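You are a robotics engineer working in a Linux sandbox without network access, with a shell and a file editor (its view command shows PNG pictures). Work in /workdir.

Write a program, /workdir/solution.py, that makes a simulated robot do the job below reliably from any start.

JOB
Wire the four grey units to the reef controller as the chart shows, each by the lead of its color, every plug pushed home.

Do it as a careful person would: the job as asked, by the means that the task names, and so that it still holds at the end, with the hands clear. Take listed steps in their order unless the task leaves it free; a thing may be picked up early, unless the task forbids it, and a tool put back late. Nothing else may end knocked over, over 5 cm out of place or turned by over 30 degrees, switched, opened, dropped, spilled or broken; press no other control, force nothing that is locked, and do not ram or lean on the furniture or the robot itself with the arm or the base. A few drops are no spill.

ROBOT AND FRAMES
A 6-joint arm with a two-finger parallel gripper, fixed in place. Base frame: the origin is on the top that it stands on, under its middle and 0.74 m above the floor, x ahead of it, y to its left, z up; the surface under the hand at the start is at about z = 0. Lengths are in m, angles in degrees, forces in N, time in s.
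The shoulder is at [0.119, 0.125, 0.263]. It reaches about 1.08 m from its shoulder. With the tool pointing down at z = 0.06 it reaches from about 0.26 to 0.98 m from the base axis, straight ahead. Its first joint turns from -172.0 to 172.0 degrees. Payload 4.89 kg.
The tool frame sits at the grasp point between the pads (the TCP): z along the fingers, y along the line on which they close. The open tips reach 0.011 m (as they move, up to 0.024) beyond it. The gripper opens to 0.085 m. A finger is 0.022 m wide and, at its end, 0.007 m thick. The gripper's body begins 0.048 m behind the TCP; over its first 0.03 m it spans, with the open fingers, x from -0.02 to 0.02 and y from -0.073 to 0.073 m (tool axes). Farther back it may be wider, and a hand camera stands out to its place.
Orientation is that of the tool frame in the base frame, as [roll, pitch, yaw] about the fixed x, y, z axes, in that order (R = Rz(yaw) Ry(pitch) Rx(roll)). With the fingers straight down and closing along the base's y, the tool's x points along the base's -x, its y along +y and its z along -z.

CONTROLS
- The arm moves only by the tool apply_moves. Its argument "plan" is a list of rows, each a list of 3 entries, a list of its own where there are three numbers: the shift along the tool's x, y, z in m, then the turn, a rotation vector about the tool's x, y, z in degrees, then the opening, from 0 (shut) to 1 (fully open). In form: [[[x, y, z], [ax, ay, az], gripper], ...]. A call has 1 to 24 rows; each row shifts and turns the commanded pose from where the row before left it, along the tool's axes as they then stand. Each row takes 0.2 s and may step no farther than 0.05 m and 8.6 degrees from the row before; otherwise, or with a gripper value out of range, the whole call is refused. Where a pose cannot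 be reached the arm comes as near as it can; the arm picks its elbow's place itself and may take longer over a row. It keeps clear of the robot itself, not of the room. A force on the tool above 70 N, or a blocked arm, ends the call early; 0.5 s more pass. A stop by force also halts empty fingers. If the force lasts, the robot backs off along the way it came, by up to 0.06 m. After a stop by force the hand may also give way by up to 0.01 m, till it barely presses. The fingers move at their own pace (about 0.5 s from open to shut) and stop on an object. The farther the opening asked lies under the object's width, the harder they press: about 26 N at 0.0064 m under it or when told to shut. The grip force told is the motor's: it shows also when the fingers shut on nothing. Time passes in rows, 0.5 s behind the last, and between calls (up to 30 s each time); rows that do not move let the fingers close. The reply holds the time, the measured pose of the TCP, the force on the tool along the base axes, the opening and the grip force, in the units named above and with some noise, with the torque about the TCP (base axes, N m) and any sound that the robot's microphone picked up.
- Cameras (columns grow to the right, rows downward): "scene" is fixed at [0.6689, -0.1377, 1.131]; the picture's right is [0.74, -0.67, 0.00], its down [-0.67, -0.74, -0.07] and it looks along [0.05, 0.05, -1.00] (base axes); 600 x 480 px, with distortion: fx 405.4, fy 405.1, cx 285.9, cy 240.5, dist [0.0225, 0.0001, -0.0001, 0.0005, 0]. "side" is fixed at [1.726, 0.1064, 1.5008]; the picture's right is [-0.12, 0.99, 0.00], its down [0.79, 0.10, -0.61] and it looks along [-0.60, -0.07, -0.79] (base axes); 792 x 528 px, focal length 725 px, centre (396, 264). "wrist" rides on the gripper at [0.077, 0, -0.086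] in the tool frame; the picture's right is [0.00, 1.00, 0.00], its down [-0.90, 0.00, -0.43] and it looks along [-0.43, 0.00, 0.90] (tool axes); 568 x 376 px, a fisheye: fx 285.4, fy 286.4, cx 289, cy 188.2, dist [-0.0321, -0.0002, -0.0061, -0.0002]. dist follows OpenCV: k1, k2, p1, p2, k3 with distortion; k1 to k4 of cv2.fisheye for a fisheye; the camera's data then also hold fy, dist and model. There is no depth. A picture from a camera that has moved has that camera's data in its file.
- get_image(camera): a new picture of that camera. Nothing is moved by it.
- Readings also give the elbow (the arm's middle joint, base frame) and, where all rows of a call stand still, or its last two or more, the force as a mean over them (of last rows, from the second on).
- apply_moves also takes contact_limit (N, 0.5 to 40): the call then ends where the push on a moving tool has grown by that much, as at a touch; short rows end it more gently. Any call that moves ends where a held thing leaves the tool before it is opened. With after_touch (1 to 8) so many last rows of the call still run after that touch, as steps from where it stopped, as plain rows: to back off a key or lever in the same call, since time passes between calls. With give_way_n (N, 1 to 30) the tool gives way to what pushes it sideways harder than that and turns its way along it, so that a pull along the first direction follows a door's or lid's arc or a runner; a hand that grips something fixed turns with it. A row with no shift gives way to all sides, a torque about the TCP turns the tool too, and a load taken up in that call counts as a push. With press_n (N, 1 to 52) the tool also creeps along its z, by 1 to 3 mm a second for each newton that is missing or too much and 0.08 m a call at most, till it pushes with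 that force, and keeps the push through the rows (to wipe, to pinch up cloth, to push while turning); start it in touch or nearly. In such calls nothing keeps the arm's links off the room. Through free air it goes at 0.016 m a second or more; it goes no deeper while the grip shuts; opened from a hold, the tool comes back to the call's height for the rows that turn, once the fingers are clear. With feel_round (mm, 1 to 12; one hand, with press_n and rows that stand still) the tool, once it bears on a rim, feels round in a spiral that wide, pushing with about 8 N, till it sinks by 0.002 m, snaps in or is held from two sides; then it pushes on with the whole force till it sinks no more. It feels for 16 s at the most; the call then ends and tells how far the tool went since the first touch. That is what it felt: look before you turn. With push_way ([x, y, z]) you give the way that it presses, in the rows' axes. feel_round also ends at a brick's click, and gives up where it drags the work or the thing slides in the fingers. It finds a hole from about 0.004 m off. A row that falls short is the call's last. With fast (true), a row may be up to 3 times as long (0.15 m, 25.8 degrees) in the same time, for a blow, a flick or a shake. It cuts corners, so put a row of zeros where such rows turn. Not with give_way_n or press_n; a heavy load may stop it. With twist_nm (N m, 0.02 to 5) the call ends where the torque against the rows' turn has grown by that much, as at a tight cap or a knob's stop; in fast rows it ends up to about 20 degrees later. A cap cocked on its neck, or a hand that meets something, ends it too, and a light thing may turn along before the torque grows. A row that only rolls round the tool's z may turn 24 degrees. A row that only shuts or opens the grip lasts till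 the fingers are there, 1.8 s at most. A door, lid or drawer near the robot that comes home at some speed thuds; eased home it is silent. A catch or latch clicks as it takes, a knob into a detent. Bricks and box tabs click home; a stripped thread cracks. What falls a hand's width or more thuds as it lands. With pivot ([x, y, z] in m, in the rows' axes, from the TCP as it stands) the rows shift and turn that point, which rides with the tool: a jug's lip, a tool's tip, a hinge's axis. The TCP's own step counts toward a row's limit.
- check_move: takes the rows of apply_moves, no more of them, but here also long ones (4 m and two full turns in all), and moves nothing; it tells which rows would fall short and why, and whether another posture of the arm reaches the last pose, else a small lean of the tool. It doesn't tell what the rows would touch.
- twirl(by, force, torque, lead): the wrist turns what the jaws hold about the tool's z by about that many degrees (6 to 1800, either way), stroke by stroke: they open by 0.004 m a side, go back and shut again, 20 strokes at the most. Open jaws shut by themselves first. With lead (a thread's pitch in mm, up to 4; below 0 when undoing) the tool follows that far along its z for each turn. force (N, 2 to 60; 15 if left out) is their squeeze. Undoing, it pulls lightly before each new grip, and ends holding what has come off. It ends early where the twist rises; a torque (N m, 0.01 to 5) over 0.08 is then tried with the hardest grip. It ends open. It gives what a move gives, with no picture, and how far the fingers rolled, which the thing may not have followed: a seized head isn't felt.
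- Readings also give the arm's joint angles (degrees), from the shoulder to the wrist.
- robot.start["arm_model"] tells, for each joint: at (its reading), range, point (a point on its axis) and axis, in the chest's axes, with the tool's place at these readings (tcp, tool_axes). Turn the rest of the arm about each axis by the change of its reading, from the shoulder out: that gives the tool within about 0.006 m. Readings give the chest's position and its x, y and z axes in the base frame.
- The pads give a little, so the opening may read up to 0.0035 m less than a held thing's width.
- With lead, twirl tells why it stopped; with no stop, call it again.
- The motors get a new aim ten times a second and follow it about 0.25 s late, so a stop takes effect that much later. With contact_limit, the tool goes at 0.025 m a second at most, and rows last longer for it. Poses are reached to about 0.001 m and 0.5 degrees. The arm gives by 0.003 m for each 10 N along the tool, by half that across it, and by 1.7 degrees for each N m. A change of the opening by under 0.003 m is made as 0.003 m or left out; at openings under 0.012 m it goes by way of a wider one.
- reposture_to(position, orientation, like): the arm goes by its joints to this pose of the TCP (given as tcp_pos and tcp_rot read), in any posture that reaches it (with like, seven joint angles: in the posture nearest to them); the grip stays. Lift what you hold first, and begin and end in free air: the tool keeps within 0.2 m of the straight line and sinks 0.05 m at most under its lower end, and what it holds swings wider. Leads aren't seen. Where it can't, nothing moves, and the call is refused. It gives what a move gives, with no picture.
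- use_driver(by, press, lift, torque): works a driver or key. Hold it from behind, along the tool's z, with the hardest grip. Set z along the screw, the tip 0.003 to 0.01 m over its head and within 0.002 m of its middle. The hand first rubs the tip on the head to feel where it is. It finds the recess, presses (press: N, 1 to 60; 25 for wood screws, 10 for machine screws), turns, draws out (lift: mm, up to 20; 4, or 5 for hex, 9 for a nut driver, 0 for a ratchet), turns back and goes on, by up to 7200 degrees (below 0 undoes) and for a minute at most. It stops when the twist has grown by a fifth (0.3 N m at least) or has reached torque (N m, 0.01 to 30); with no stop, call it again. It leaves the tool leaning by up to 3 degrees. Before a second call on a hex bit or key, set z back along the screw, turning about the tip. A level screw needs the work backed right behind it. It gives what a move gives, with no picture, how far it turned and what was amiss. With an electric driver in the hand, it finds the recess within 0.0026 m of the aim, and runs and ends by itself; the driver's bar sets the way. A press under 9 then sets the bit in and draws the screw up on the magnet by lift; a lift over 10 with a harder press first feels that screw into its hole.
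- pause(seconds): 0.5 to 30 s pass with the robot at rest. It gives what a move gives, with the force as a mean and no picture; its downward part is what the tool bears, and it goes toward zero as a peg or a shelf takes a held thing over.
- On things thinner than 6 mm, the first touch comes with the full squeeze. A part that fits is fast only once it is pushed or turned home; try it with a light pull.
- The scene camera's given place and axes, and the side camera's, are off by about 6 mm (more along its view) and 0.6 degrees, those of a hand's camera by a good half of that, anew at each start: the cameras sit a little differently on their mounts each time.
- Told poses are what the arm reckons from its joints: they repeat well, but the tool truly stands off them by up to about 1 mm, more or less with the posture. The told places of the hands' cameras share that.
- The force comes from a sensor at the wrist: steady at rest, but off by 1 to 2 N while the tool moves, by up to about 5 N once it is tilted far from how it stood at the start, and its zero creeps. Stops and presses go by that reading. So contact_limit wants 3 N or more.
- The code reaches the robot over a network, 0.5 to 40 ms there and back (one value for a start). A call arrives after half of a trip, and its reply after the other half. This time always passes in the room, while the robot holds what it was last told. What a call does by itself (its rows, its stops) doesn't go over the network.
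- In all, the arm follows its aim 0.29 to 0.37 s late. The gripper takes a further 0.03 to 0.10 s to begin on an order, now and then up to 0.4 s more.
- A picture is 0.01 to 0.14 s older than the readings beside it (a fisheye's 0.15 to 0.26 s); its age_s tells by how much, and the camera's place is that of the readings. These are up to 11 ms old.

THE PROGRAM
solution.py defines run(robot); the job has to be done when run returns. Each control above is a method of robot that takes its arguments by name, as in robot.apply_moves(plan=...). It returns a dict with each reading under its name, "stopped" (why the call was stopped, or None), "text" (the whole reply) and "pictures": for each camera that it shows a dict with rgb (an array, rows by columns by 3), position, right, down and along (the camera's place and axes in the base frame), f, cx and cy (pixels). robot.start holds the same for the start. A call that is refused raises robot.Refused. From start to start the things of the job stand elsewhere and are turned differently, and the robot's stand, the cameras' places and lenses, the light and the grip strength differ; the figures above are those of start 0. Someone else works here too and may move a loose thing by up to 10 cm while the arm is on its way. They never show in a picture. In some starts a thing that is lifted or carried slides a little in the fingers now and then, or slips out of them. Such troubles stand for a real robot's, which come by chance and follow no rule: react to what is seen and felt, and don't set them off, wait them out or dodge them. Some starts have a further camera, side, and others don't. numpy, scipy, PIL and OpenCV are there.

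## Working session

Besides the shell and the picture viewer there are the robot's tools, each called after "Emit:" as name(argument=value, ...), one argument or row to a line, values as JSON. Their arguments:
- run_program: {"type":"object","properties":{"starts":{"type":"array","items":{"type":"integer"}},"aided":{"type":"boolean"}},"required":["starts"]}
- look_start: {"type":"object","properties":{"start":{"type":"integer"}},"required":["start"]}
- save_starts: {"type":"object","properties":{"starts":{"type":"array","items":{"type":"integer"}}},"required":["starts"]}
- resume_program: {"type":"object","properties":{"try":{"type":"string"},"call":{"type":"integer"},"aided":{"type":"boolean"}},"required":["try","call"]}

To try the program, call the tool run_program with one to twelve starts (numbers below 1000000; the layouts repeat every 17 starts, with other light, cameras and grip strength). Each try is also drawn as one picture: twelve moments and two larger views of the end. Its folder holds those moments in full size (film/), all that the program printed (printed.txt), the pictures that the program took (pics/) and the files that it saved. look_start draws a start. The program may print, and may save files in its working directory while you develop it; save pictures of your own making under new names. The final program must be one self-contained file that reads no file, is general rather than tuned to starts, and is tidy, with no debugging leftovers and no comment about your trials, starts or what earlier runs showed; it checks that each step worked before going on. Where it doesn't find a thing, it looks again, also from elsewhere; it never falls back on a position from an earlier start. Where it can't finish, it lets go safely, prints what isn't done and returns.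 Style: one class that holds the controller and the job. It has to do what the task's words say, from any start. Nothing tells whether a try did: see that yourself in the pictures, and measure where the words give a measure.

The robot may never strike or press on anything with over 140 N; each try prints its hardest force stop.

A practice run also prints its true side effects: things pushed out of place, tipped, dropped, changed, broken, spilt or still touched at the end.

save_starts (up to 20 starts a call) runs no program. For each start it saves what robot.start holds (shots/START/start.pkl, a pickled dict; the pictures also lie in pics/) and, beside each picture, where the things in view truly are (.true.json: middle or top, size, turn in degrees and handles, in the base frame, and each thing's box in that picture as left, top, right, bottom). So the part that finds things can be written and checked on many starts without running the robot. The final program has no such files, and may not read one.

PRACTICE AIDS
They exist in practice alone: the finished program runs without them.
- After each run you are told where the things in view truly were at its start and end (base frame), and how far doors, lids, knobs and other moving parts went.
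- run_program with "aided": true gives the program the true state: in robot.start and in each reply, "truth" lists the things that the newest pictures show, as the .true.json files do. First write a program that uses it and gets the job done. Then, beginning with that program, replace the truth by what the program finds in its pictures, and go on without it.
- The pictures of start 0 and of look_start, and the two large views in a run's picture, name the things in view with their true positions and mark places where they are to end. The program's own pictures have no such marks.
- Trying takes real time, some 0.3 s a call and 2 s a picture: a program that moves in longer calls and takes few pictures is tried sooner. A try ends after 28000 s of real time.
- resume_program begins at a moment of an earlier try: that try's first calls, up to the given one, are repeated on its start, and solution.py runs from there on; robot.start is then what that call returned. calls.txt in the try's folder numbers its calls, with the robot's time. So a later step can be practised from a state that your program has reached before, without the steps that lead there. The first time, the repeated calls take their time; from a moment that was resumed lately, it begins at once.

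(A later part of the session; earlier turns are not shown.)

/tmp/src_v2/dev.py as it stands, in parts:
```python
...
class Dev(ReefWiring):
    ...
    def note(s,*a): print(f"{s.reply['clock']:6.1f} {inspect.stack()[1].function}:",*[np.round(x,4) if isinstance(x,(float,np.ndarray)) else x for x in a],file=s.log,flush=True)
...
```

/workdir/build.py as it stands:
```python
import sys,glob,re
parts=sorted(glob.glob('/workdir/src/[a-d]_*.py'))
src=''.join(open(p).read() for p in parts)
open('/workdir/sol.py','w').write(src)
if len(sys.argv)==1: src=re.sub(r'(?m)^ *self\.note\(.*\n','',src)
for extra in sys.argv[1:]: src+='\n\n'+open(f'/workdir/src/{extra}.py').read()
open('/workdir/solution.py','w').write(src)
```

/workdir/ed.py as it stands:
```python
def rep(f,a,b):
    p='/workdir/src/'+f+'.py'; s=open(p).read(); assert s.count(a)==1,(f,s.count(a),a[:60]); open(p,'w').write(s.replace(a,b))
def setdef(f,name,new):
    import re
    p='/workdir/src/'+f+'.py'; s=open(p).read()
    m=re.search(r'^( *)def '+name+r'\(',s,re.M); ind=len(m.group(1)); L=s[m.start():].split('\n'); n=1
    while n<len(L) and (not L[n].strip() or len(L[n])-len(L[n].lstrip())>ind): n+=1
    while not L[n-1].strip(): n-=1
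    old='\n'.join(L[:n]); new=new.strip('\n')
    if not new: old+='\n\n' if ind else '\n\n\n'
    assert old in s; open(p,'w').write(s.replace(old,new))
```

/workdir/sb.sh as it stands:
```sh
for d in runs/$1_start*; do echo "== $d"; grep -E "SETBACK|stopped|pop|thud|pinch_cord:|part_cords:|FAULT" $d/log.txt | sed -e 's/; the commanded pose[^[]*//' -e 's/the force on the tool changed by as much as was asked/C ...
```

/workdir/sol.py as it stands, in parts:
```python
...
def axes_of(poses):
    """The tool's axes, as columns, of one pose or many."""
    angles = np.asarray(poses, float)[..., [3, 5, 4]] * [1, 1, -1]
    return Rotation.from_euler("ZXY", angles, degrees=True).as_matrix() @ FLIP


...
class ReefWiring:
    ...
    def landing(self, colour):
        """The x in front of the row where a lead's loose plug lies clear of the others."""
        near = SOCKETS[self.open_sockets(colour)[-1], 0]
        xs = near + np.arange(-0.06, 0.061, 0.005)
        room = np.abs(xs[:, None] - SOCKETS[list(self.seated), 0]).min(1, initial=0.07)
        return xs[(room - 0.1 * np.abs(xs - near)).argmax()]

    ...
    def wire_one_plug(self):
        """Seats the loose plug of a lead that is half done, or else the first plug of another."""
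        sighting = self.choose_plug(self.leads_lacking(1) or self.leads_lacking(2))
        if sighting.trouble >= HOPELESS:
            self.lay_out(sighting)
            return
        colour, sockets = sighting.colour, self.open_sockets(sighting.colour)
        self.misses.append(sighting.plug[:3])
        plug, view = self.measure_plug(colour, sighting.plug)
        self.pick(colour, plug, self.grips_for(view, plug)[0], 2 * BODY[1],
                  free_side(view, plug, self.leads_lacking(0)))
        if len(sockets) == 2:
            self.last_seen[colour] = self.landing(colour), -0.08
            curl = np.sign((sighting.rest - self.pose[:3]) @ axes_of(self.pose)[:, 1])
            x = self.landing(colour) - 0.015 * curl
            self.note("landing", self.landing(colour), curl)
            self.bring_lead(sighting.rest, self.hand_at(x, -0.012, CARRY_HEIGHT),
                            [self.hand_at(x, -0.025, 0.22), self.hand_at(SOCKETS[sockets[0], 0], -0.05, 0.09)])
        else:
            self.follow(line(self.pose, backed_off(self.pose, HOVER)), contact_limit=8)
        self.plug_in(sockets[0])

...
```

```bash
cd /workdir && bash sb.sh 034 130; cat runs/034_*/printed.txt | grep -c Traceback
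```

```text
== runs/034_start19
 144.5 due: FAULT drop [0.37 0.12 0.57]
 149.6 apply: None ['heard: thud'] [ 0.7383 0.1057 0.5711 135.5417 2.5133 -5.8944] [-0.6, 0.4, -0.5]
 151.1 wire_all: SETBACK injected drop
 170.6 due: FAULT lowdrop [0.41 0.17 0.03]
 175.3 wire_all: SETBACK injected drop
 666.1 apply: stopped in row 4: CONTACT[] [ 0.3703 0.2565 0.2594 28.1416 0.1158 -30.2999] [-1.5, 0.6, 1.5]
== runs/034_start20
 139.6 due: FAULT drop [-0.12 -0.02 0.57]
 144.3 apply: None ['heard: thud'] [ 0.4661 -0.1298 0.4204 135.2732 7.7 -0.1982] [-0.2, -0.1, 1.2]
 145.8 wire_all: SETBACK injected drop
 376.1 due: FAULT lowdrop [0.29 0.11 0.03]
 381.1 wire_all: SETBACK injected drop
== runs/034_start22
 238.7 due: FAULT drop [0.37 0.1 0.57]
 242.8 apply: None ['heard: thud'] [ 0.8269 0.2818 0.5695 136.059 -7.6146 -21.1288] [-1.2, -0.3, -1.1]
 244.2 wire_all: SETBACK injected drop
 282.5 due: FAULT lowdrop [ 0.02 -0.05 0.11]
 285.6 apply: None ['heard: thud'] [ 0.6861 -0.0069 0.1003 135.3418 8.0001 0.2971] [0.1, 0.4, 0.0]
 287.1 wire_all: SETBACK injected drop
 572.2 wire_all: SETBACK the green plug can't be made out
 602.3 wire_all: SETBACK the green plug can't be made out
 613.8 pinch_cord: [ 0.0531 -0.0823 0.006 ] [-0.0619 -0.137 0.0028] [-0.0564 -0.1375 0.0028]
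== runs/034_start28
 127.4 due: FAULT lowdrop [0.36 0.18 0.03]
 131.9 wire_all: SETBACK injected drop
 166.1 due: FAULT drop [-0.12 -0.02 0.57]
 170.8 apply: None ['heard: thud'] [ 0.5022 -0.1668 0.4254 134.9137 7.9 0.0991] [0.4, -0.3, 1.0]
 172.3 wire_all: SETBACK injected drop
 524.0 wire_all: SETBACK the plug didn't go home
 531.0 apply: stopped in row 2: CONTACT[] [ 0.6219 -0.1424 0.0408 135.1859 8.1 -0.099 ] [1.0, -0.2, -0.2]
== runs/034_start29
 143.7 due: FAULT drop [ 0.2 -0.02 0.57]
 153.2 apply: None ['heard: thud'] [ 0.688 -0.0173 0.1783 134.9863 7.9 -0.0991] [-0.7, -0.8, -0.8]
 154.7 wire_all: SETBACK injected drop
 174.3 due: FAULT lowdrop [0.41 0.03 0.03]
 179.3 wire_all: SETBACK injected drop
== runs/034_start31
 195.1 due: FAULT lowdrop [-0.13 -0.1 0.1 ]
 201.3 wire_all: SETBACK injected drop
 218.7 apply: stopped in row 13: CONTACT[] [ 0.5069 -0.1849 0.0285 179.2249 3.4206 -6.2889] [-0.3, 0.3, 0.6]
 382.1 due: FAULT drop [-0.45 0.14 0.1 ]
 387.7 apply: None ['heard: thud'] [ 0.1879 -0.2437 0.4319 139.3866 7.7 -0.0991] [0.5, 0.3, -0.1]
 389.2 wire_all: SETBACK injected drop
== runs/034_start33
 146.5 due: FAULT drop [-0.12 -0.02 0.57]
 150.4 apply: None ['heard: thud, thud'] [ 0.4978 -0.1631 0.5546 134.9313 7.9003 -0.4953] [-0.3, 0.0, 0.9]
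 151.8 wire_all: SETBACK injected drop
 171.3 due: FAULT lowdrop [-0.39 0.1 0.03]
 176.6 wire_all: SETBACK injected drop
== runs/034_start34
 135.5 due: FAULT drop [0.37 0.13 0.57]
 142.5 apply: None ['heard: thud, thud'] [ 0.5879 -0.0746 0.5701 134.6105 6.8026 -1.5887] [0.1, 1.0, -0.3]
 143.9 wire_all: SETBACK injected drop
 163.2 due: FAULT lowdrop [-0.28 0.16 0.03]
 167.8 wire_all: SETBACK injected drop
 393.2 apply: stopped in row 9: CONTACT[] [ 0.6623 -0.1158 0.0384 -161.5 7.9 0. ] [0.1, -0.4, 0.9]
 396.1 wire_all: SETBACK the blue lead wasn't gripped
0
```

```bash
cd /workdir && cat > t32.py <<'E'
import glob,re,numpy as np,collections,sys
R=collections.defaultdict(list)
for d in sorted(sum((glob.glob(f'runs/{r}_*') for r in sys.argv[1:]),[])):
    n=int(d.split('start')[1])%17; land=None
    for l in open(d+'/log.txt'):
        nums=[float(x) for x in re.findall(r'-?\d+\.?\d*(?:e-?\d+)?',l)]
        if 'landing' in l: land=nums[1:3]
        elif 'SETBACK' in l: land=None
        elif 'measure_plug:' in l and land:
            R[l.split()[2],round(land[0],3),land[1]].append((round(nums[1]*1000),round(nums[2]*1000),n)); land=None
for k,v in sorted(R.items()):
    v=np.array(sorted(v)); print(k,len(v),'x',np.percentile(v[:,0],[0,25,50,75,100]).round(),'y',v[:,1].min(),v[:,1].max(), [f'{a}:L{c}' for a,b,c in v if k[0]=='green' and a<85])
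E
python t32.py 021 027 028
```

```text
('blue', -0.138, -1.0) 33 x [-141. -132. -128. -120. -107.] y -104 -77 []
('blue', -0.138, 1.0) 3 x [-82. -82. -81. -80. -80.] y -97 -94 []
('green', 0.138, -1.0) 7 x [117. 120. 120. 121. 128.] y -104 -86 []
('green', 0.138, 1.0) 29 x [ 64. 103. 121. 133. 139.] y -179 -74 ['64:L5', '65:L5', '65:L5', '79:L11']
('red', -0.218, -1.0) 23 x [-222. -217. -214. -206. -197.] y -87 -73 []
('red', -0.218, 1.0) 13 x [-222. -194. -186. -184. -178.] y -98 -61 []
('yellow', 0.218, -1.0) 7 x [165. 181. 183. 186. 216.] y -100 -72 []
('yellow', 0.218, 1.0) 29 x [199. 216. 220. 221. 230.] y -82 -57 []
```

```bash
cd /workdir && python - <<'E'
from ed import *
rep('d_3job','''            self.last_seen[colour] = self.landing(colour), -0.08
            curl = np.sign((sighting.rest - self.pose[:3]) @ axes_of(self.pose)[:, 1])
            x = self.landing(colour) - 0.015 * curl
            self.note("landing", self.landing(colour), curl)
''','''            x = self.landing(colour)
            self.last_seen[colour] = x, -0.08
            curl = np.sign((sighting.rest - self.pose[:3]) @ axes_of(self.pose)[:, 1])
            self.note("landing", x, curl)
            x += 0.02 * np.sign(x) - 0.015 * curl   # the loose plug hangs to one side and tips toward the port
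''')
import random
random.seed(11)
for L in ([5,5,11,0,1,2,3,4,6,7,8,9],[10,12,13,14,15,16,5,8,11,4,1,3],[0,2,6,7,9,10,12,13,14,15,16,5]):
    print([random.randrange(100,58000)*17+l for l in L])
E
python build.py dev full; python -c "import solution"
```

```text
[505704, 966234, 625356, 956335, 872050, 520474, 505090, 567481, 954318, 656105, 213273, 207426]
[897338, 572028, 531756, 703457, 685727, 885172, 209122, 106564, 499250, 339715, 159665, 102717]
[601851, 903722, 774271, 708550, 48357, 665084, 443066, 506392, 730249, 824940, 687513, 725956]
```

Emit:
run_program(
  starts=[505704,966234,625356,956335,872050,520474,505090,567481,954318,656105,213273,207426],
)

```text
start 505704: the program ran to its end; ended at 610 s after 352 calls; force stops 0; side effects: none; picture: runs/035_start505704/film.png
truly, at the start (base frame, m): red control lead middle [0.423, -0.249, 0.003]; red plug middle [0.278, -0.254, 0.007], turned 63.0 degrees; red plug middle [0.342, -0.129, 0.007], turned 63.0 degrees; blue control lead middle [0.836, 0.348, 0.003]; blue plug middle [0.722, 0.347, 0.007], turned 77.0 degrees; blue plug middle [0.735, 0.4, 0.007], turned 77.0 degrees; green control lead middle [0.316, -0.116, 0.003]; green plug middle [0.268, -0.066, 0.007], turned 75.0 degrees; green plug middle [0.282, -0.014, 0.007], turned 75.0 degrees; yellow control lead middle [0.93, 0.269, 0.003]; yellow plug middle [0.789, 0.29, 0.007], turned 52.0 degrees; yellow plug middle [0.875, 0.401, 0.007], turned 52.0 degrees; wiring chart middle [0.375, 0.256, 0.133], turned 40.0 degrees
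truly, at the end (base frame, m): red control lead middle [0.655, -0.169, 0.017]; red plug middle [0.498, -0.156, 0.042], turned 45.0 degrees; red plug middle [0.638, -0.017, 0.042], turned 45.0 degrees; blue control lead middle [0.693, -0.097, 0.019]; blue plug middle [0.555, -0.1, 0.042], turned 45.0 degrees; blue plug middle [0.697, 0.042, 0.042], turned 44.0 degrees; green control lead middle [0.732, -0.05, 0.027]; green plug middle [0.61, -0.048, 0.041], turned 46.0 degrees; green plug middle [0.752, 0.094, 0.043], turned 45.0 degrees; yellow control lead middle [0.817, -0.006, 0.017]; yellow plug middle [0.669, 0.011, 0.042], turned 45.0 degrees; yellow plug middle [0.808, 0.151, 0.042], turned 45.0 degrees

start 966234: the program ran to its end; ended at 593 s after 352 calls; force stops 0; side effects: none; picture: runs/035_start966234/film.png
truly, at the start (base frame, m): red control lead middle [0.423, -0.249, 0.003]; red plug middle [0.278, -0.254, 0.007], turned 63.0 degrees; red plug middle [0.342, -0.129, 0.007], turned 63.0 degrees; blue control lead middle [0.836, 0.348, 0.003]; blue plug middle [0.722, 0.347, 0.007], turned 77.0 degrees; blue plug middle [0.735, 0.4, 0.007], turned 77.0 degrees; green control lead middle [0.316, -0.116, 0.003]; green plug middle [0.268, -0.066, 0.007], turned 75.0 degrees; green plug middle [0.282, -0.014, 0.007], turned 75.0 degrees; yellow control lead middle [0.93, 0.269, 0.003]; yellow plug middle [0.789, 0.29, 0.007], turned 52.0 degrees; yellow plug middle [0.875, 0.401, 0.007], turned 52.0 degrees; wiring chart middle [0.375, 0.256, 0.133], turned 40.0 degrees
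truly, at the end (base frame, m): red control lead middle [0.655, -0.169, 0.017]; red plug middle [0.499, -0.156, 0.042], turned 45.0 degrees; red plug middle [0.638, -0.017, 0.042], turned 45.0 degrees; blue control lead middle [0.693, -0.097, 0.019]; blue plug middle [0.555, -0.1, 0.042], turned 45.0 degrees; blue plug middle [0.697, 0.042, 0.042], turned 44.0 degrees; green control lead middle [0.732, -0.049, 0.026]; green plug middle [0.61, -0.048, 0.041], turned 46.0 degrees; green plug middle [0.751, 0.094, 0.043], turned 45.0 degrees; yellow control lead middle [0.817, -0.006, 0.017]; yellow plug middle [0.669, 0.012, 0.042], turned 45.0 degrees; yellow plug middle [0.808, 0.151, 0.042], turned 45.0 degrees

start 625356: the program ran to its end; ended at 618 s after 358 calls; force stops 0; side effects: none; picture: runs/035_start625356/film.png
truly, at the start (base frame, m): red control lead middle [0.296, -0.321, 0.004]; red plug middle [0.153, -0.273, 0.007], turned 44.0 degrees; red plug middle [0.262, -0.187, 0.007], turned 48.0 degrees; blue control lead middle [0.736, 0.233, 0.005]; blue plug middle [0.646, 0.309, 0.007], turned 20.0 degrees; blue plug middle [0.697, 0.327, 0.007], turned 19.0 degrees; green control lead middle [0.31, -0.316, 0.004]; green plug middle [0.211, -0.271, 0.007], turned 52.0 degrees; green plug middle [0.242, -0.226, 0.007], turned 47.0 degrees; yellow control lead middle [0.839, 0.224, 0.003]; yellow plug middle [0.697, 0.243, 0.007], turned 53.0 degrees; yellow plug middle [0.781, 0.355, 0.007], turned 53.0 degrees; wiring chart middle [0.394, 0.19, 0.133], turned 58.0 degrees
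truly, at the end (base frame, m): red control lead middle [0.585, -0.239, 0.017]; red plug middle [0.427, -0.226, 0.042], turned 45.0 degrees; red plug middle [0.567, -0.088, 0.042], turned 45.0 degrees; blue control lead middle [0.629, -0.157, 0.021]; blue plug middle [0.485, -0.171, 0.042], turned 45.0 degrees; blue plug middle [0.626, -0.028, 0.042], turned 44.0 degrees; green control lead middle [0.644, -0.047, 0.041]; green plug middle [0.539, -0.119, 0.042], turned -72.0 degrees; green plug middle [0.681, 0.023, 0.042], turned -135.0 degrees; yellow control lead middle [0.749, -0.076, 0.017]; yellow plug middle [0.599, -0.06, 0.042], turned 45.0 degrees; yellow plug middle [0.737, 0.08, 0.042], turned 45.0 degrees

start 956335: the program ran to its end; ended at 605 s after 353 calls; force stops 0; side effects: none; picture: runs/035_start956335/film.png
truly, at the start (base frame, m): red control lead middle [0.419, -0.316, 0.003]; red plug middle [0.283, -0.267, 0.007], turned 41.0 degrees; red plug middle [0.388, -0.174, 0.007], turned 41.0 degrees; blue control lead middle [0.875, 0.282, 0.003]; blue plug middle [0.783, 0.347, 0.007], turned 41.0 degrees; blue plug middle [0.823, 0.383, 0.007], turned 41.0 degrees; green control lead middle [0.348, -0.186, 0.003]; green plug middle [0.28, -0.098, 0.007], turned 24.0 degrees; green plug middle [0.33, -0.076, 0.007], turned 24.0 degrees; yellow control lead middle [0.984, 0.238, 0.003]; yellow plug middle [0.842, 0.247, 0.007], turned 57.0 degrees; yellow plug middle [0.918, 0.365, 0.007], turned 57.0 degrees; wiring chart middle [0.407, 0.236, 0.133], turned 38.0 degrees
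truly, at the end (base frame, m): red control lead middle [0.647, -0.177, 0.023]; red plug middle [0.638, -0.017, 0.042], turned 45.0 degrees; red plug middle [0.498, -0.156, 0.042], turned -135.0 degrees; blue control lead middle [0.693, -0.096, 0.019]; blue plug middle [0.554, -0.099, 0.042], turned 45.0 degrees; blue plug middle [0.697, 0.043, 0.042], turned 45.0 degrees; green control lead middle [0.745, -0.037, 0.028]; green plug middle [0.751, 0.094, 0.042], turned -38.0 degrees; green plug middle [0.609, -0.048, 0.042], turned 45.0 degrees; yellow control lead middle [0.813, -0.008, 0.016]; yellow plug middle [0.669, 0.011, 0.042], turned 45.0 degrees; yellow plug middle [0.808, 0.151, 0.042], turned 45.0 degrees

start 872050: the program ran to its end; ended at 583 s after 352 calls; force stops 0; side effects: none; picture: runs/035_start872050/film.png
truly, at the start (base frame, m): red control lead middle [0.261, -0.325, 0.004]; red plug middle [0.134, -0.256, 0.007], turned 31.0 degrees; red plug middle [0.253, -0.183, 0.007], turned 31.0 degrees; blue control lead middle [0.739, 0.281, 0.003]; blue plug middle [0.648, 0.349, 0.007], turned 39.0 degrees; blue plug middle [0.69, 0.384, 0.007], turned 39.0 degrees; green control lead middle [0.363, -0.341, 0.003]; green plug middle [0.26, -0.301, 0.007], turned 55.0 degrees; green plug middle [0.291, -0.257, 0.007], turned 55.0 degrees; yellow control lead middle [0.827, 0.168, 0.003]; yellow plug middle [0.706, 0.244, 0.007], turned 28.0 degrees; yellow plug middle [0.829, 0.311, 0.007], turned 28.0 degrees; wiring chart middle [0.346, 0.081, 0.133], turned 42.0 degrees
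truly, at the end (base frame, m): red control lead middle [0.584, -0.237, 0.017]; red plug middle [0.428, -0.227, 0.042], turned 45.0 degrees; red plug middle [0.566, -0.087, 0.042], turned 45.0 degrees; blue control lead middle [0.623, -0.167, 0.021]; blue plug middle [0.484, -0.17, 0.042], turned 45.0 degrees; blue plug middle [0.626, -0.028, 0.042], turned 45.0 degrees; green control lead middle [0.677, -0.115, 0.026]; green plug middle [0.539, -0.119, 0.041], turned 45.0 degrees; green plug middle [0.681, 0.024, 0.043], turned 45.0 degrees; yellow control lead middle [0.756, -0.067, 0.018]; yellow plug middle [0.737, 0.08, 0.042], turned -135.0 degrees; yellow plug middle [0.598, -0.06, 0.041], turned 45.0 degrees; wiring chart middle [0.352, 0.089, 0.133], turned 43.0 degrees

start 520474: the program ran to its end; ended at 618 s after 355 calls; force stops 0; side effects: none; picture: runs/035_start520474/film.png
truly, at the start (base frame, m): red control lead middle [0.29, -0.246, 0.005]; red plug middle [0.185, -0.134, 0.007], turned 8.0 degrees; red plug middle [0.324, -0.115, 0.007], turned 8.0 degrees; blue control lead middle [0.802, 0.252, 0.003]; blue plug middle [0.702, 0.306, 0.007], turned 48.0 degrees; blue plug middle [0.738, 0.346, 0.007], turned 48.0 degrees; green control lead middle [0.3, -0.278, 0.003]; green plug middle [0.202, -0.227, 0.007], turned 48.0 degrees; green plug middle [0.238, -0.186, 0.007], turned 48.0 degrees; yellow control lead middle [0.839, 0.208, 0.003]; yellow plug middle [0.699, 0.237, 0.007], turned 49.0 degrees; yellow plug middle [0.791, 0.343, 0.007], turned 49.0 degrees; wiring chart middle [0.39, 0.209, 0.133], turned 28.0 degrees
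truly, at the end (base frame, m): red control lead middle [0.593, -0.229, 0.018]; red plug middle [0.428, -0.227, 0.042], turned 45.0 degrees; red plug middle [0.567, -0.087, 0.042], turned 45.0 degrees; blue control lead middle [0.623, -0.167, 0.021]; blue plug middle [0.484, -0.17, 0.042], turned 45.0 degrees; blue plug middle [0.627, -0.029, 0.042], turned 45.0 degrees; green control lead middle [0.676, -0.115, 0.023]; green plug middle [0.538, -0.118, 0.042], turned 45.0 degrees; green plug middle [0.681, 0.024, 0.042], turned 45.0 degrees; yellow control lead middle [0.748, -0.075, 0.016]; yellow plug middle [0.598, -0.059, 0.042], turned 45.0 degrees; yellow plug middle [0.737, 0.08, 0.042], turned 45.0 degrees; wiring chart middle [0.391, 0.219, 0.133], turned 28.0 degrees

start 505090: the program ran to its end; ended at 584 s after 344 calls; force stops 0; side effects: none; picture: runs/035_start505090/film.png
truly, at the start (base frame, m): red control lead middle [0.328, -0.302, 0.003]; red plug middle [0.183, -0.281, 0.007], turned 52.0 degrees; red plug middle [0.27, -0.171, 0.007], turned 53.0 degrees; blue control lead middle [0.883, 0.214, 0.005]; blue plug middle [0.764, 0.225, 0.007], turned 76.0 degrees; blue plug middle [0.792, 0.268, 0.007], turned 80.0 degrees; green control lead middle [0.287, -0.199, 0.004]; green plug middle [0.191, -0.148, 0.007], turned 49.0 degrees; green plug middle [0.222, -0.109, 0.007], turned 47.0 degrees; yellow control lead middle [0.804, 0.247, 0.003]; yellow plug middle [0.662, 0.261, 0.007], turned 55.0 degrees; yellow plug middle [0.742, 0.375, 0.007], turned 55.0 degrees; wiring chart middle [0.338, 0.28, 0.133], turned 62.0 degrees
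truly, at the end (base frame, m): red control lead middle [0.541, -0.213, 0.023]; red plug middle [0.531, -0.052, 0.042], turned 45.0 degrees; red plug middle [0.392, -0.192, 0.041], turned -135.0 degrees; blue control lead middle [0.588, -0.131, 0.02]; blue plug middle [0.449, -0.135, 0.042], turned 45.0 degrees; blue plug middle [0.59, 0.007, 0.042], turned 45.0 degrees; green control lead middle [0.641, -0.078, 0.023]; green plug middle [0.503, -0.083, 0.042], turned 45.0 degrees; green plug middle [0.645, 0.059, 0.042], turned 45.0 degrees; yellow control lead middle [0.713, -0.041, 0.016]; yellow plug middle [0.562, -0.024, 0.042], turned 45.0 degrees; yellow plug middle [0.702, 0.115, 0.042], turned 45.0 degrees

start 567481: the program ran to its end; ended at 521 s after 314 calls; force stops 0; side effects: none; picture: runs/035_start567481/film.png
truly, at the start (base frame, m): red control lead middle [0.423, -0.738, 0.003]; red plug middle [0.286, -0.783, 0.007], turned 79.0 degrees; red plug middle [0.312, -0.645, 0.007], turned 79.0 degrees; blue control lead middle [0.327, 0.018, 0.003]; blue plug middle [0.241, -0.056, 0.007], turned 117.0 degrees; blue plug middle [0.217, -0.008, 0.007], turned 117.0 degrees; green control lead middle [0.299, -0.663, 0.003]; green plug middle [0.211, -0.646, 0.007], turned 92.0 degrees; green plug middle [0.209, -0.592, 0.007], turned 92.0 degrees; yellow control lead middle [0.558, 0.091, 0.003]; yellow plug middle [0.472, -0.024, 0.007], turned 114.0 degrees; yellow plug middle [0.416, 0.105, 0.007], turned 114.0 degrees; wiring chart middle [0.206, -0.334, 0.133], turned 78.0 degrees
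truly, at the end (base frame, m): red control lead middle [0.583, -0.455, 0.017]; red plug middle [0.463, -0.558, 0.042], turned 90.0 degrees; red plug middle [0.463, -0.361, 0.042], turned 90.0 degrees; blue control lead middle [0.558, -0.377, 0.02]; blue plug middle [0.462, -0.478, 0.042], turned 90.0 degrees; blue plug middle [0.463, -0.277, 0.042], turned 90.0 degrees; green control lead middle [0.554, -0.317, 0.025]; green plug middle [0.464, -0.403, 0.042], turned 91.0 degrees; green plug middle [0.465, -0.202, 0.042], turned 90.0 degrees; yellow control lead middle [0.582, -0.224, 0.016]; yellow plug middle [0.464, -0.319, 0.042], turned 90.0 degrees; yellow plug middle [0.465, -0.122, 0.042], turned 90.0 degrees; wiring chart middle [0.206, -0.334, 0.133], turned 78.0 degrees

start 954318: the program ran to its end; ended at 499 s after 307 calls; force stops 0; side effects: none; picture: runs/035_start954318/film.png
truly, at the start (base frame, m): red control lead middle [0.922, -0.164, 0.003]; red plug middle [0.84, -0.283, 0.007], turned 116.0 degrees; red plug middle [0.778, -0.158, 0.007], turned 116.0 degrees; blue control lead middle [0.315, 0.346, 0.003]; blue plug middle [0.254, 0.251, 0.007], turned 134.0 degrees; blue plug middle [0.217, 0.29, 0.007], turned 134.0 degrees; green control lead middle [0.837, -0.242, 0.003]; green plug middle [0.752, -0.315, 0.007], turned 114.0 degrees; green plug middle [0.73, -0.266, 0.007], turned 114.0 degrees; yellow control lead middle [0.342, 0.326, 0.003]; yellow plug middle [0.26, 0.205, 0.007], turned 114.0 degrees; yellow plug middle [0.205, 0.333, 0.007], turned 113.0 degrees
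truly, at the end (base frame, m): red control lead middle [0.733, 0.091, 0.017]; red plug middle [0.722, -0.067, 0.042], turned 135.0 degrees; red plug middle [0.583, 0.072, 0.042], turned 135.0 degrees; blue control lead middle [0.662, 0.127, 0.02]; blue plug middle [0.665, -0.011, 0.042], turned 135.0 degrees; blue plug middle [0.523, 0.131, 0.042], turned 135.0 degrees; green control lead middle [0.608, 0.182, 0.023]; green plug middle [0.613, 0.044, 0.042], turned 136.0 degrees; green plug middle [0.471, 0.185, 0.042], turned 135.0 degrees; yellow control lead middle [0.566, 0.258, 0.017]; yellow plug middle [0.554, 0.103, 0.042], turned 135.0 degrees; yellow plug middle [0.416, 0.243, 0.042], turned 135.0 degrees

start 656105: the program ran to its end; ended at 498 s after 308 calls; force stops 0; side effects: none; picture: runs/035_start656105/film.png
truly, at the start (base frame, m): red control lead middle [0.538, -0.77, 0.003]; red plug middle [0.413, -0.843, 0.007], turned 91.0 degrees; red plug middle [0.41, -0.703, 0.007], turned 91.0 degrees; blue control lead middle [0.449, 0.009, 0.003]; blue plug middle [0.336, 0.02, 0.007], turned 71.0 degrees; blue plug middle [0.354, 0.071, 0.007], turned 71.0 degrees; green control lead middle [0.313, -0.712, 0.003]; green plug middle [0.205, -0.684, 0.007], turned 61.0 degrees; green plug middle [0.232, -0.637, 0.007], turned 61.0 degrees; yellow control lead middle [0.572, 0.021, 0.003]; yellow plug middle [0.443, -0.041, 0.007], turned 87.0 degrees; yellow plug middle [0.452, 0.098, 0.007], turned 87.0 degrees; wiring chart middle [0.178, -0.375, 0.133], turned 97.0 degrees
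truly, at the end (base frame, m): red control lead middle [0.582, -0.452, 0.017]; red plug middle [0.463, -0.558, 0.042], turned 90.0 degrees; red plug middle [0.462, -0.361, 0.042], turned 90.0 degrees; blue control lead middle [0.559, -0.377, 0.02]; blue plug middle [0.463, -0.478, 0.042], turned 90.0 degrees; blue plug middle [0.463, -0.277, 0.042], turned 90.0 degrees; green control lead middle [0.56, -0.302, 0.029]; green plug middle [0.465, -0.403, 0.042], turned 91.0 degrees; green plug middle [0.465, -0.202, 0.043], turned 90.0 degrees; yellow control lead middle [0.583, -0.209, 0.021]; yellow plug middle [0.465, -0.122, 0.042], turned -90.0 degrees; yellow plug middle [0.466, -0.319, 0.042], turned 90.0 degrees; wiring chart middle [0.178, -0.375, 0.133], turned 97.0 degrees

start 213273: the program ran to its end; ended at 598 s after 356 calls; force stops 0; side effects: none; picture: runs/035_start213273/film.png
truly, at the start (base frame, m): red control lead middle [0.887, 0.51, 0.003]; red plug middle [0.965, 0.387, 0.007], turned -176.0 degrees; red plug middle [0.825, 0.378, 0.007], turned -176.0 degrees; blue control lead middle [0.128, 0.279, 0.003]; blue plug middle [0.216, 0.207, 0.007], turned -143.0 degrees; blue plug middle [0.173, 0.175, 0.007], turned -143.0 degrees; green control lead middle [0.842, 0.268, 0.003]; green plug middle [0.922, 0.192, 0.007], turned -148.0 degrees; green plug middle [0.876, 0.163, 0.007], turned -148.0 degrees; yellow control lead middle [0.143, 0.541, 0.003]; yellow plug middle [0.222, 0.422, 0.007], turned -176.0 degrees; yellow plug middle [0.082, 0.412, 0.007], turned -176.0 degrees; wiring chart middle [0.543, 0.102, 0.133], turned 173.0 degrees
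truly, at the end (base frame, m): red control lead middle [0.643, 0.582, 0.02]; red plug middle [0.756, 0.464, 0.042], turned -180.0 degrees; red plug middle [0.559, 0.463, 0.042], turned -180.0 degrees; blue control lead middle [0.576, 0.556, 0.022]; blue plug middle [0.475, 0.463, 0.042], turned 180.0 degrees; blue plug middle [0.675, 0.463, 0.042], turned -26.0 degrees; green control lead middle [0.499, 0.56, 0.026]; green plug middle [0.6, 0.465, 0.042], turned -179.0 degrees; green plug middle [0.4, 0.465, 0.042], turned 180.0 degrees; yellow control lead middle [0.42, 0.583, 0.016]; yellow plug middle [0.517, 0.466, 0.042], turned -180.0 degrees; yellow plug middle [0.32, 0.465, 0.042], turned -180.0 degrees
Trying again: the fingers lean toward the housing, so the plug needs a new grip

start 207426: the program ran to its end; ended at 536 s after 324 calls; force stops 0; side effects: none; picture: runs/035_start207426/film.png
truly, at the start (base frame, m): red control lead middle [0.42, -0.34, 0.003]; red plug middle [0.276, -0.322, 0.007], turned 54.0 degrees; red plug middle [0.358, -0.209, 0.007], turned 54.0 degrees; blue control lead middle [0.845, 0.262, 0.003]; blue plug middle [0.752, 0.327, 0.007], turned 43.0 degrees; blue plug middle [0.794, 0.363, 0.007], turned 44.0 degrees; green control lead middle [0.288, -0.293, 0.003]; green plug middle [0.199, -0.22, 0.007], turned 16.0 degrees; green plug middle [0.25, -0.205, 0.007], turned 16.0 degrees; yellow control lead middle [0.877, 0.208, 0.003]; yellow plug middle [0.742, 0.274, 0.007], turned 32.0 degrees; yellow plug middle [0.869, 0.344, 0.007], turned 41.0 degrees; wiring chart middle [0.456, 0.258, 0.133], turned 34.0 degrees
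truly, at the end (base frame, m): red control lead middle [0.613, -0.212, 0.025]; red plug middle [0.602, -0.052, 0.042], turned 45.0 degrees; red plug middle [0.463, -0.192, 0.042], turned -135.0 degrees; blue control lead middle [0.658, -0.132, 0.021]; blue plug middle [0.52, -0.135, 0.042], turned 45.0 degrees; blue plug middle [0.661, 0.008, 0.042], turned 45.0 degrees; green control lead middle [0.704, -0.073, 0.031]; green plug middle [0.717, 0.058, 0.041], turned -55.0 degrees; green plug middle [0.574, -0.083, 0.042], turned 45.0 degrees; yellow control lead middle [0.782, -0.041, 0.016]; yellow plug middle [0.634, -0.024, 0.042], turned 45.0 degrees; yellow plug middle [0.772, 0.116, 0.042], turned 45.0 degrees
```

```bash
cd /workdir && bash sb.sh 035 150; python t32.py 035; cat runs/035_*/printed.txt
```

```text
== runs/035_start207426
== runs/035_start213273
 433.9 wire_all: SETBACK the fingers lean toward the housing, so the plug needs a new grip
 462.0 part_cords: [-0.9938 0.1114 -0. ] [ 0.558 0.5348 0.0489 -96.0402 -7.7001 0.2973] [-0.2 1.1 -0.6]
== runs/035_start505090
 571.8 apply: stopped in row 4: CONTACT[] [ 0.2964 0.3083 0.2592 -118.3746 -0.3471 30.1995] [1.3, 1.4, 1.0]
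== runs/035_start505704
 62.8 apply: stopped in row 3: CONTACT[] [ 0.3785 0.3288 0.2606 -139.8328 -0.4628 30.1992] [0.5, -1.1, 1.5]
 528.8 part_cords: [ 0.8035 0.5953 -0. ] [ 0.7558 -0.012 0.0401 126.6859 8.1 -0.099 ] [ 0.1 0.4 -0.4]
== runs/035_start520474
== runs/035_start567481
== runs/035_start625356
 536.5 part_cords: [0.5768 0.8169 0. ] [ 0.7808 -0.1093 0.0409 -34.9725 7.9 0.1981] [0.3 0.2 0.4]
== runs/035_start656105
== runs/035_start872050
 64.5 apply: stopped in row 5: CONTACT[] [ 0.436 0.2114 0.2561 52.094 8.1102 -30.2488] [0.1, -2.1, -0.6]
== runs/035_start954318
== runs/035_start956335
== runs/035_start966234
 511.7 part_cords: [ 0.8185 0.5744 -0. ] [ 0.7595 -0.0094 0.0413 125.1143 8.2 0.099 ] [ 0.6 0.2 -0.5]
('blue', -0.138, -1.0) 11 x [-156. -150. -142. -138. -123.] y -104 -77 []
('blue', -0.138, 1.0) 1 x [-121. -121. -121. -121. -121.] y -84 -84 []
('green', 0.138, -1.0) 2 x [128. 132. 137. 142. 146.] y -98 -91 []
('green', 0.138, 1.0) 10 x [ 66. 114. 139. 145. 156.] y -182 -79 ['66:L5', '71:L5']
('red', -0.218, -1.0) 9 x [-247. -240. -228. -224. -212.] y -89 -69 []
('red', -0.218, 1.0) 3 x [-218. -211. -204. -202. -201.] y -83 -81 []
('yellow', 0.218, -1.0) 2 x [201. 204. 207. 210. 213.] y -100 -82 []
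('yellow', 0.218, 1.0) 10 x [211. 219. 238. 241. 253.] y -82 -69 []
Trying again: the fingers lean toward the housing, so the plug needs a new grip
```

```bash
cd /workdir && python build.py && cp solution.py final_v3.py && md5sum solution.py && wc -l solution.py && grep -nE "note\(|in_hand|truth|open\(|pickle|start [0-9]|TODO|trial" solution.py; python - <<'E'
import ast,re
s=open('/workdir/solution.py').read(); t=ast.parse(s)
names=[n.name for n in ast.walk(t) if isinstance(n,(ast.FunctionDef,ast.ClassDef))]+[x.id for n in t.body if isinstance(n,ast.Assign) for y in n.targets for x in ast.walk(y) if isinstance(x,ast.Name)]+[a.asname or a.name for n in t.body if isinstance(n,(ast.Import,ast.ImportFrom)) for a in n.names]
print('unused',[n for n in names if len(re.findall(r'\b'+n+r'\b',s))<2])
print('classes',[n.name for n in ast.walk(t) if isinstance(n,ast.ClassDef)],'longest line',max(map(len,s.splitlines())))
for f in ast.walk(t):
    if isinstance(f,ast.FunctionDef):
        st={x.id for x in ast.walk(f) if isinstance(x,ast.Name) and isinstance(x.ctx,ast.Store)}; ld={x.id for x in ast.walk(f) if isinstance(x,ast.Name) and isinstance(x.ctx,ast.Load)}
        if st-ld-{'_'}: print(f.name,st-ld-{'_'})
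E
sed -n '/def measure_plug/,/def pinch_cord/p;/def wire_one_plug/,/def wire_all/p' solution.py
```

```text
8ec1e5797e38217d8ccad1fec8e38197  solution.py
1338 solution.py
unused ['__init__']
classes ['ReefWiring'] longest line 115
cord_spots {'spots'}
    def measure_plug(self, colour, plug):
        """Measures a plug from two sides, ending above it. Returns its pose and the last view."""
        for side in (1, -1, 0.6):
            spot, about = to_local(self.row, plug[:3]), plug[3] - self.row[2]
            aside = 0.08 * turn(about)[:, 1]
            from_row = spot - [np.clip(spot[0], -0.1, 0.1), 0.04, 0]
            self.aim_at(spot, side * np.sign(aside @ from_row) * aside + 0.21 * UP, about - 90)
            first = self.view()
            plug = min(find_plugs(first, colour), key=lambda seen: norm(seen[:3] - plug[:3]), default=plug)
            self.travel(backed_off(self.grips_for(first, plug)[0], HOVER), lowest=0.1)
            second = self.view()
            fitted, score = fit_plug([first, second], colour, plug, [0.004, 0.004, 0.006, 8, 12, 0])
            if score > 0.75:
                if -5 < fitted[4] < 8:   # too slight a tilt to tell from lying flat
                    fitted[4] = 0.0
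                resting = BODY[2] + 0.0003 + 0.0105 * abs(axes_of(fitted)[2, 0])
                if fitted[2] < resting + 0.0035:
                    fitted[2] = resting
                return fitted, second
        raise RuntimeError(f"the {colour} plug can't be made out")

    def part_cords(self, plug, grip, away):
        """Brings the shut fingers over a plug from its free side and opens them, to keep a hanging cord out."""
        over = lowered(plug, grip[None, 3:] - plug[3:], plug[2] + BODY[2] + 0.002)[0][0]
        beside = shifted(over, 0.011 * away)
        self.set_opening(0.0)
        for pose in (backed_off(beside, 0.04), beside, over):
            self.follow(line(self.pose, pose), pace=0.004, ramp=1, contact_limit=6)
        self.set_opening(PLUG_OPENING)

    def pick(self, colour, thing, grips, thickness, away=(0, 0, 0)):
        """Grips a plug or a cord at the given pose; the way away from a cord that hangs by it may be given."""
        grip = grips[self.travel(backed_off(grips, HOVER), lowest=0.07)]
        if any(away):
            self.part_cords(thing, grip, away)
        else:
            self.follow(line(self.pose, backed_off(grip, 0.03)), pace=0.02, ramp=1)
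        if not self.glide(grip, pace=0.003, contact_limit=6):
            self.glide(shifted(self.pose, 0.0015 * UP))
        middle = (thing[:3] - self.pose[:3]) @ axes_of(self.pose) * [1, 0, 1]
        slant = self.pose[4] - thing[4]
        width = self.set_opening(0.0)
        if abs(width - thickness) > 0.0025:
            raise RuntimeError(f"the {colour} lead wasn't gripped")
        self.held = SimpleNamespace(colour=colour, middle=middle, slant=slant)
        self.misses.clear()

    def pinch_cord(self, sighting):
    def wire_one_plug(self):
        """Seats the loose plug of a lead that is half done, or else the first plug of another."""
        sighting = self.choose_plug(self.leads_lacking(1) or self.leads_lacking(2))
        if sighting.trouble >= HOPELESS:
            self.lay_out(sighting)
            return
        colour, sockets = sighting.colour, self.open_sockets(sighting.colour)
        self.misses.append(sighting.plug[:3])
        plug, view = self.measure_plug(colour, sighting.plug)
        self.pick(colour, plug, self.grips_for(view, plug)[0], 2 * BODY[1],
                  free_side(view, plug, self.leads_lacking(0)))
        if len(sockets) == 2:
            x = self.landing(colour)
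            self.last_seen[colour] = x, -0.08
            curl = np.sign((sighting.rest - self.pose[:3]) @ axes_of(self.pose)[:, 1])
            x += 0.02 * np.sign(x) - 0.015 * curl   # the loose plug hangs to one side and tips toward the port
            self.bring_lead(sighting.rest, self.hand_at(x, -0.012, CARRY_HEIGHT),
                            [self.hand_at(x, -0.025, 0.22), self.hand_at(SOCKETS[sockets[0], 0], -0.05, 0.09)])
        else:
            self.follow(line(self.pose, backed_off(self.pose, HOVER)), contact_limit=8)
        self.plug_in(sockets[0])

    def wire_all(self):
```

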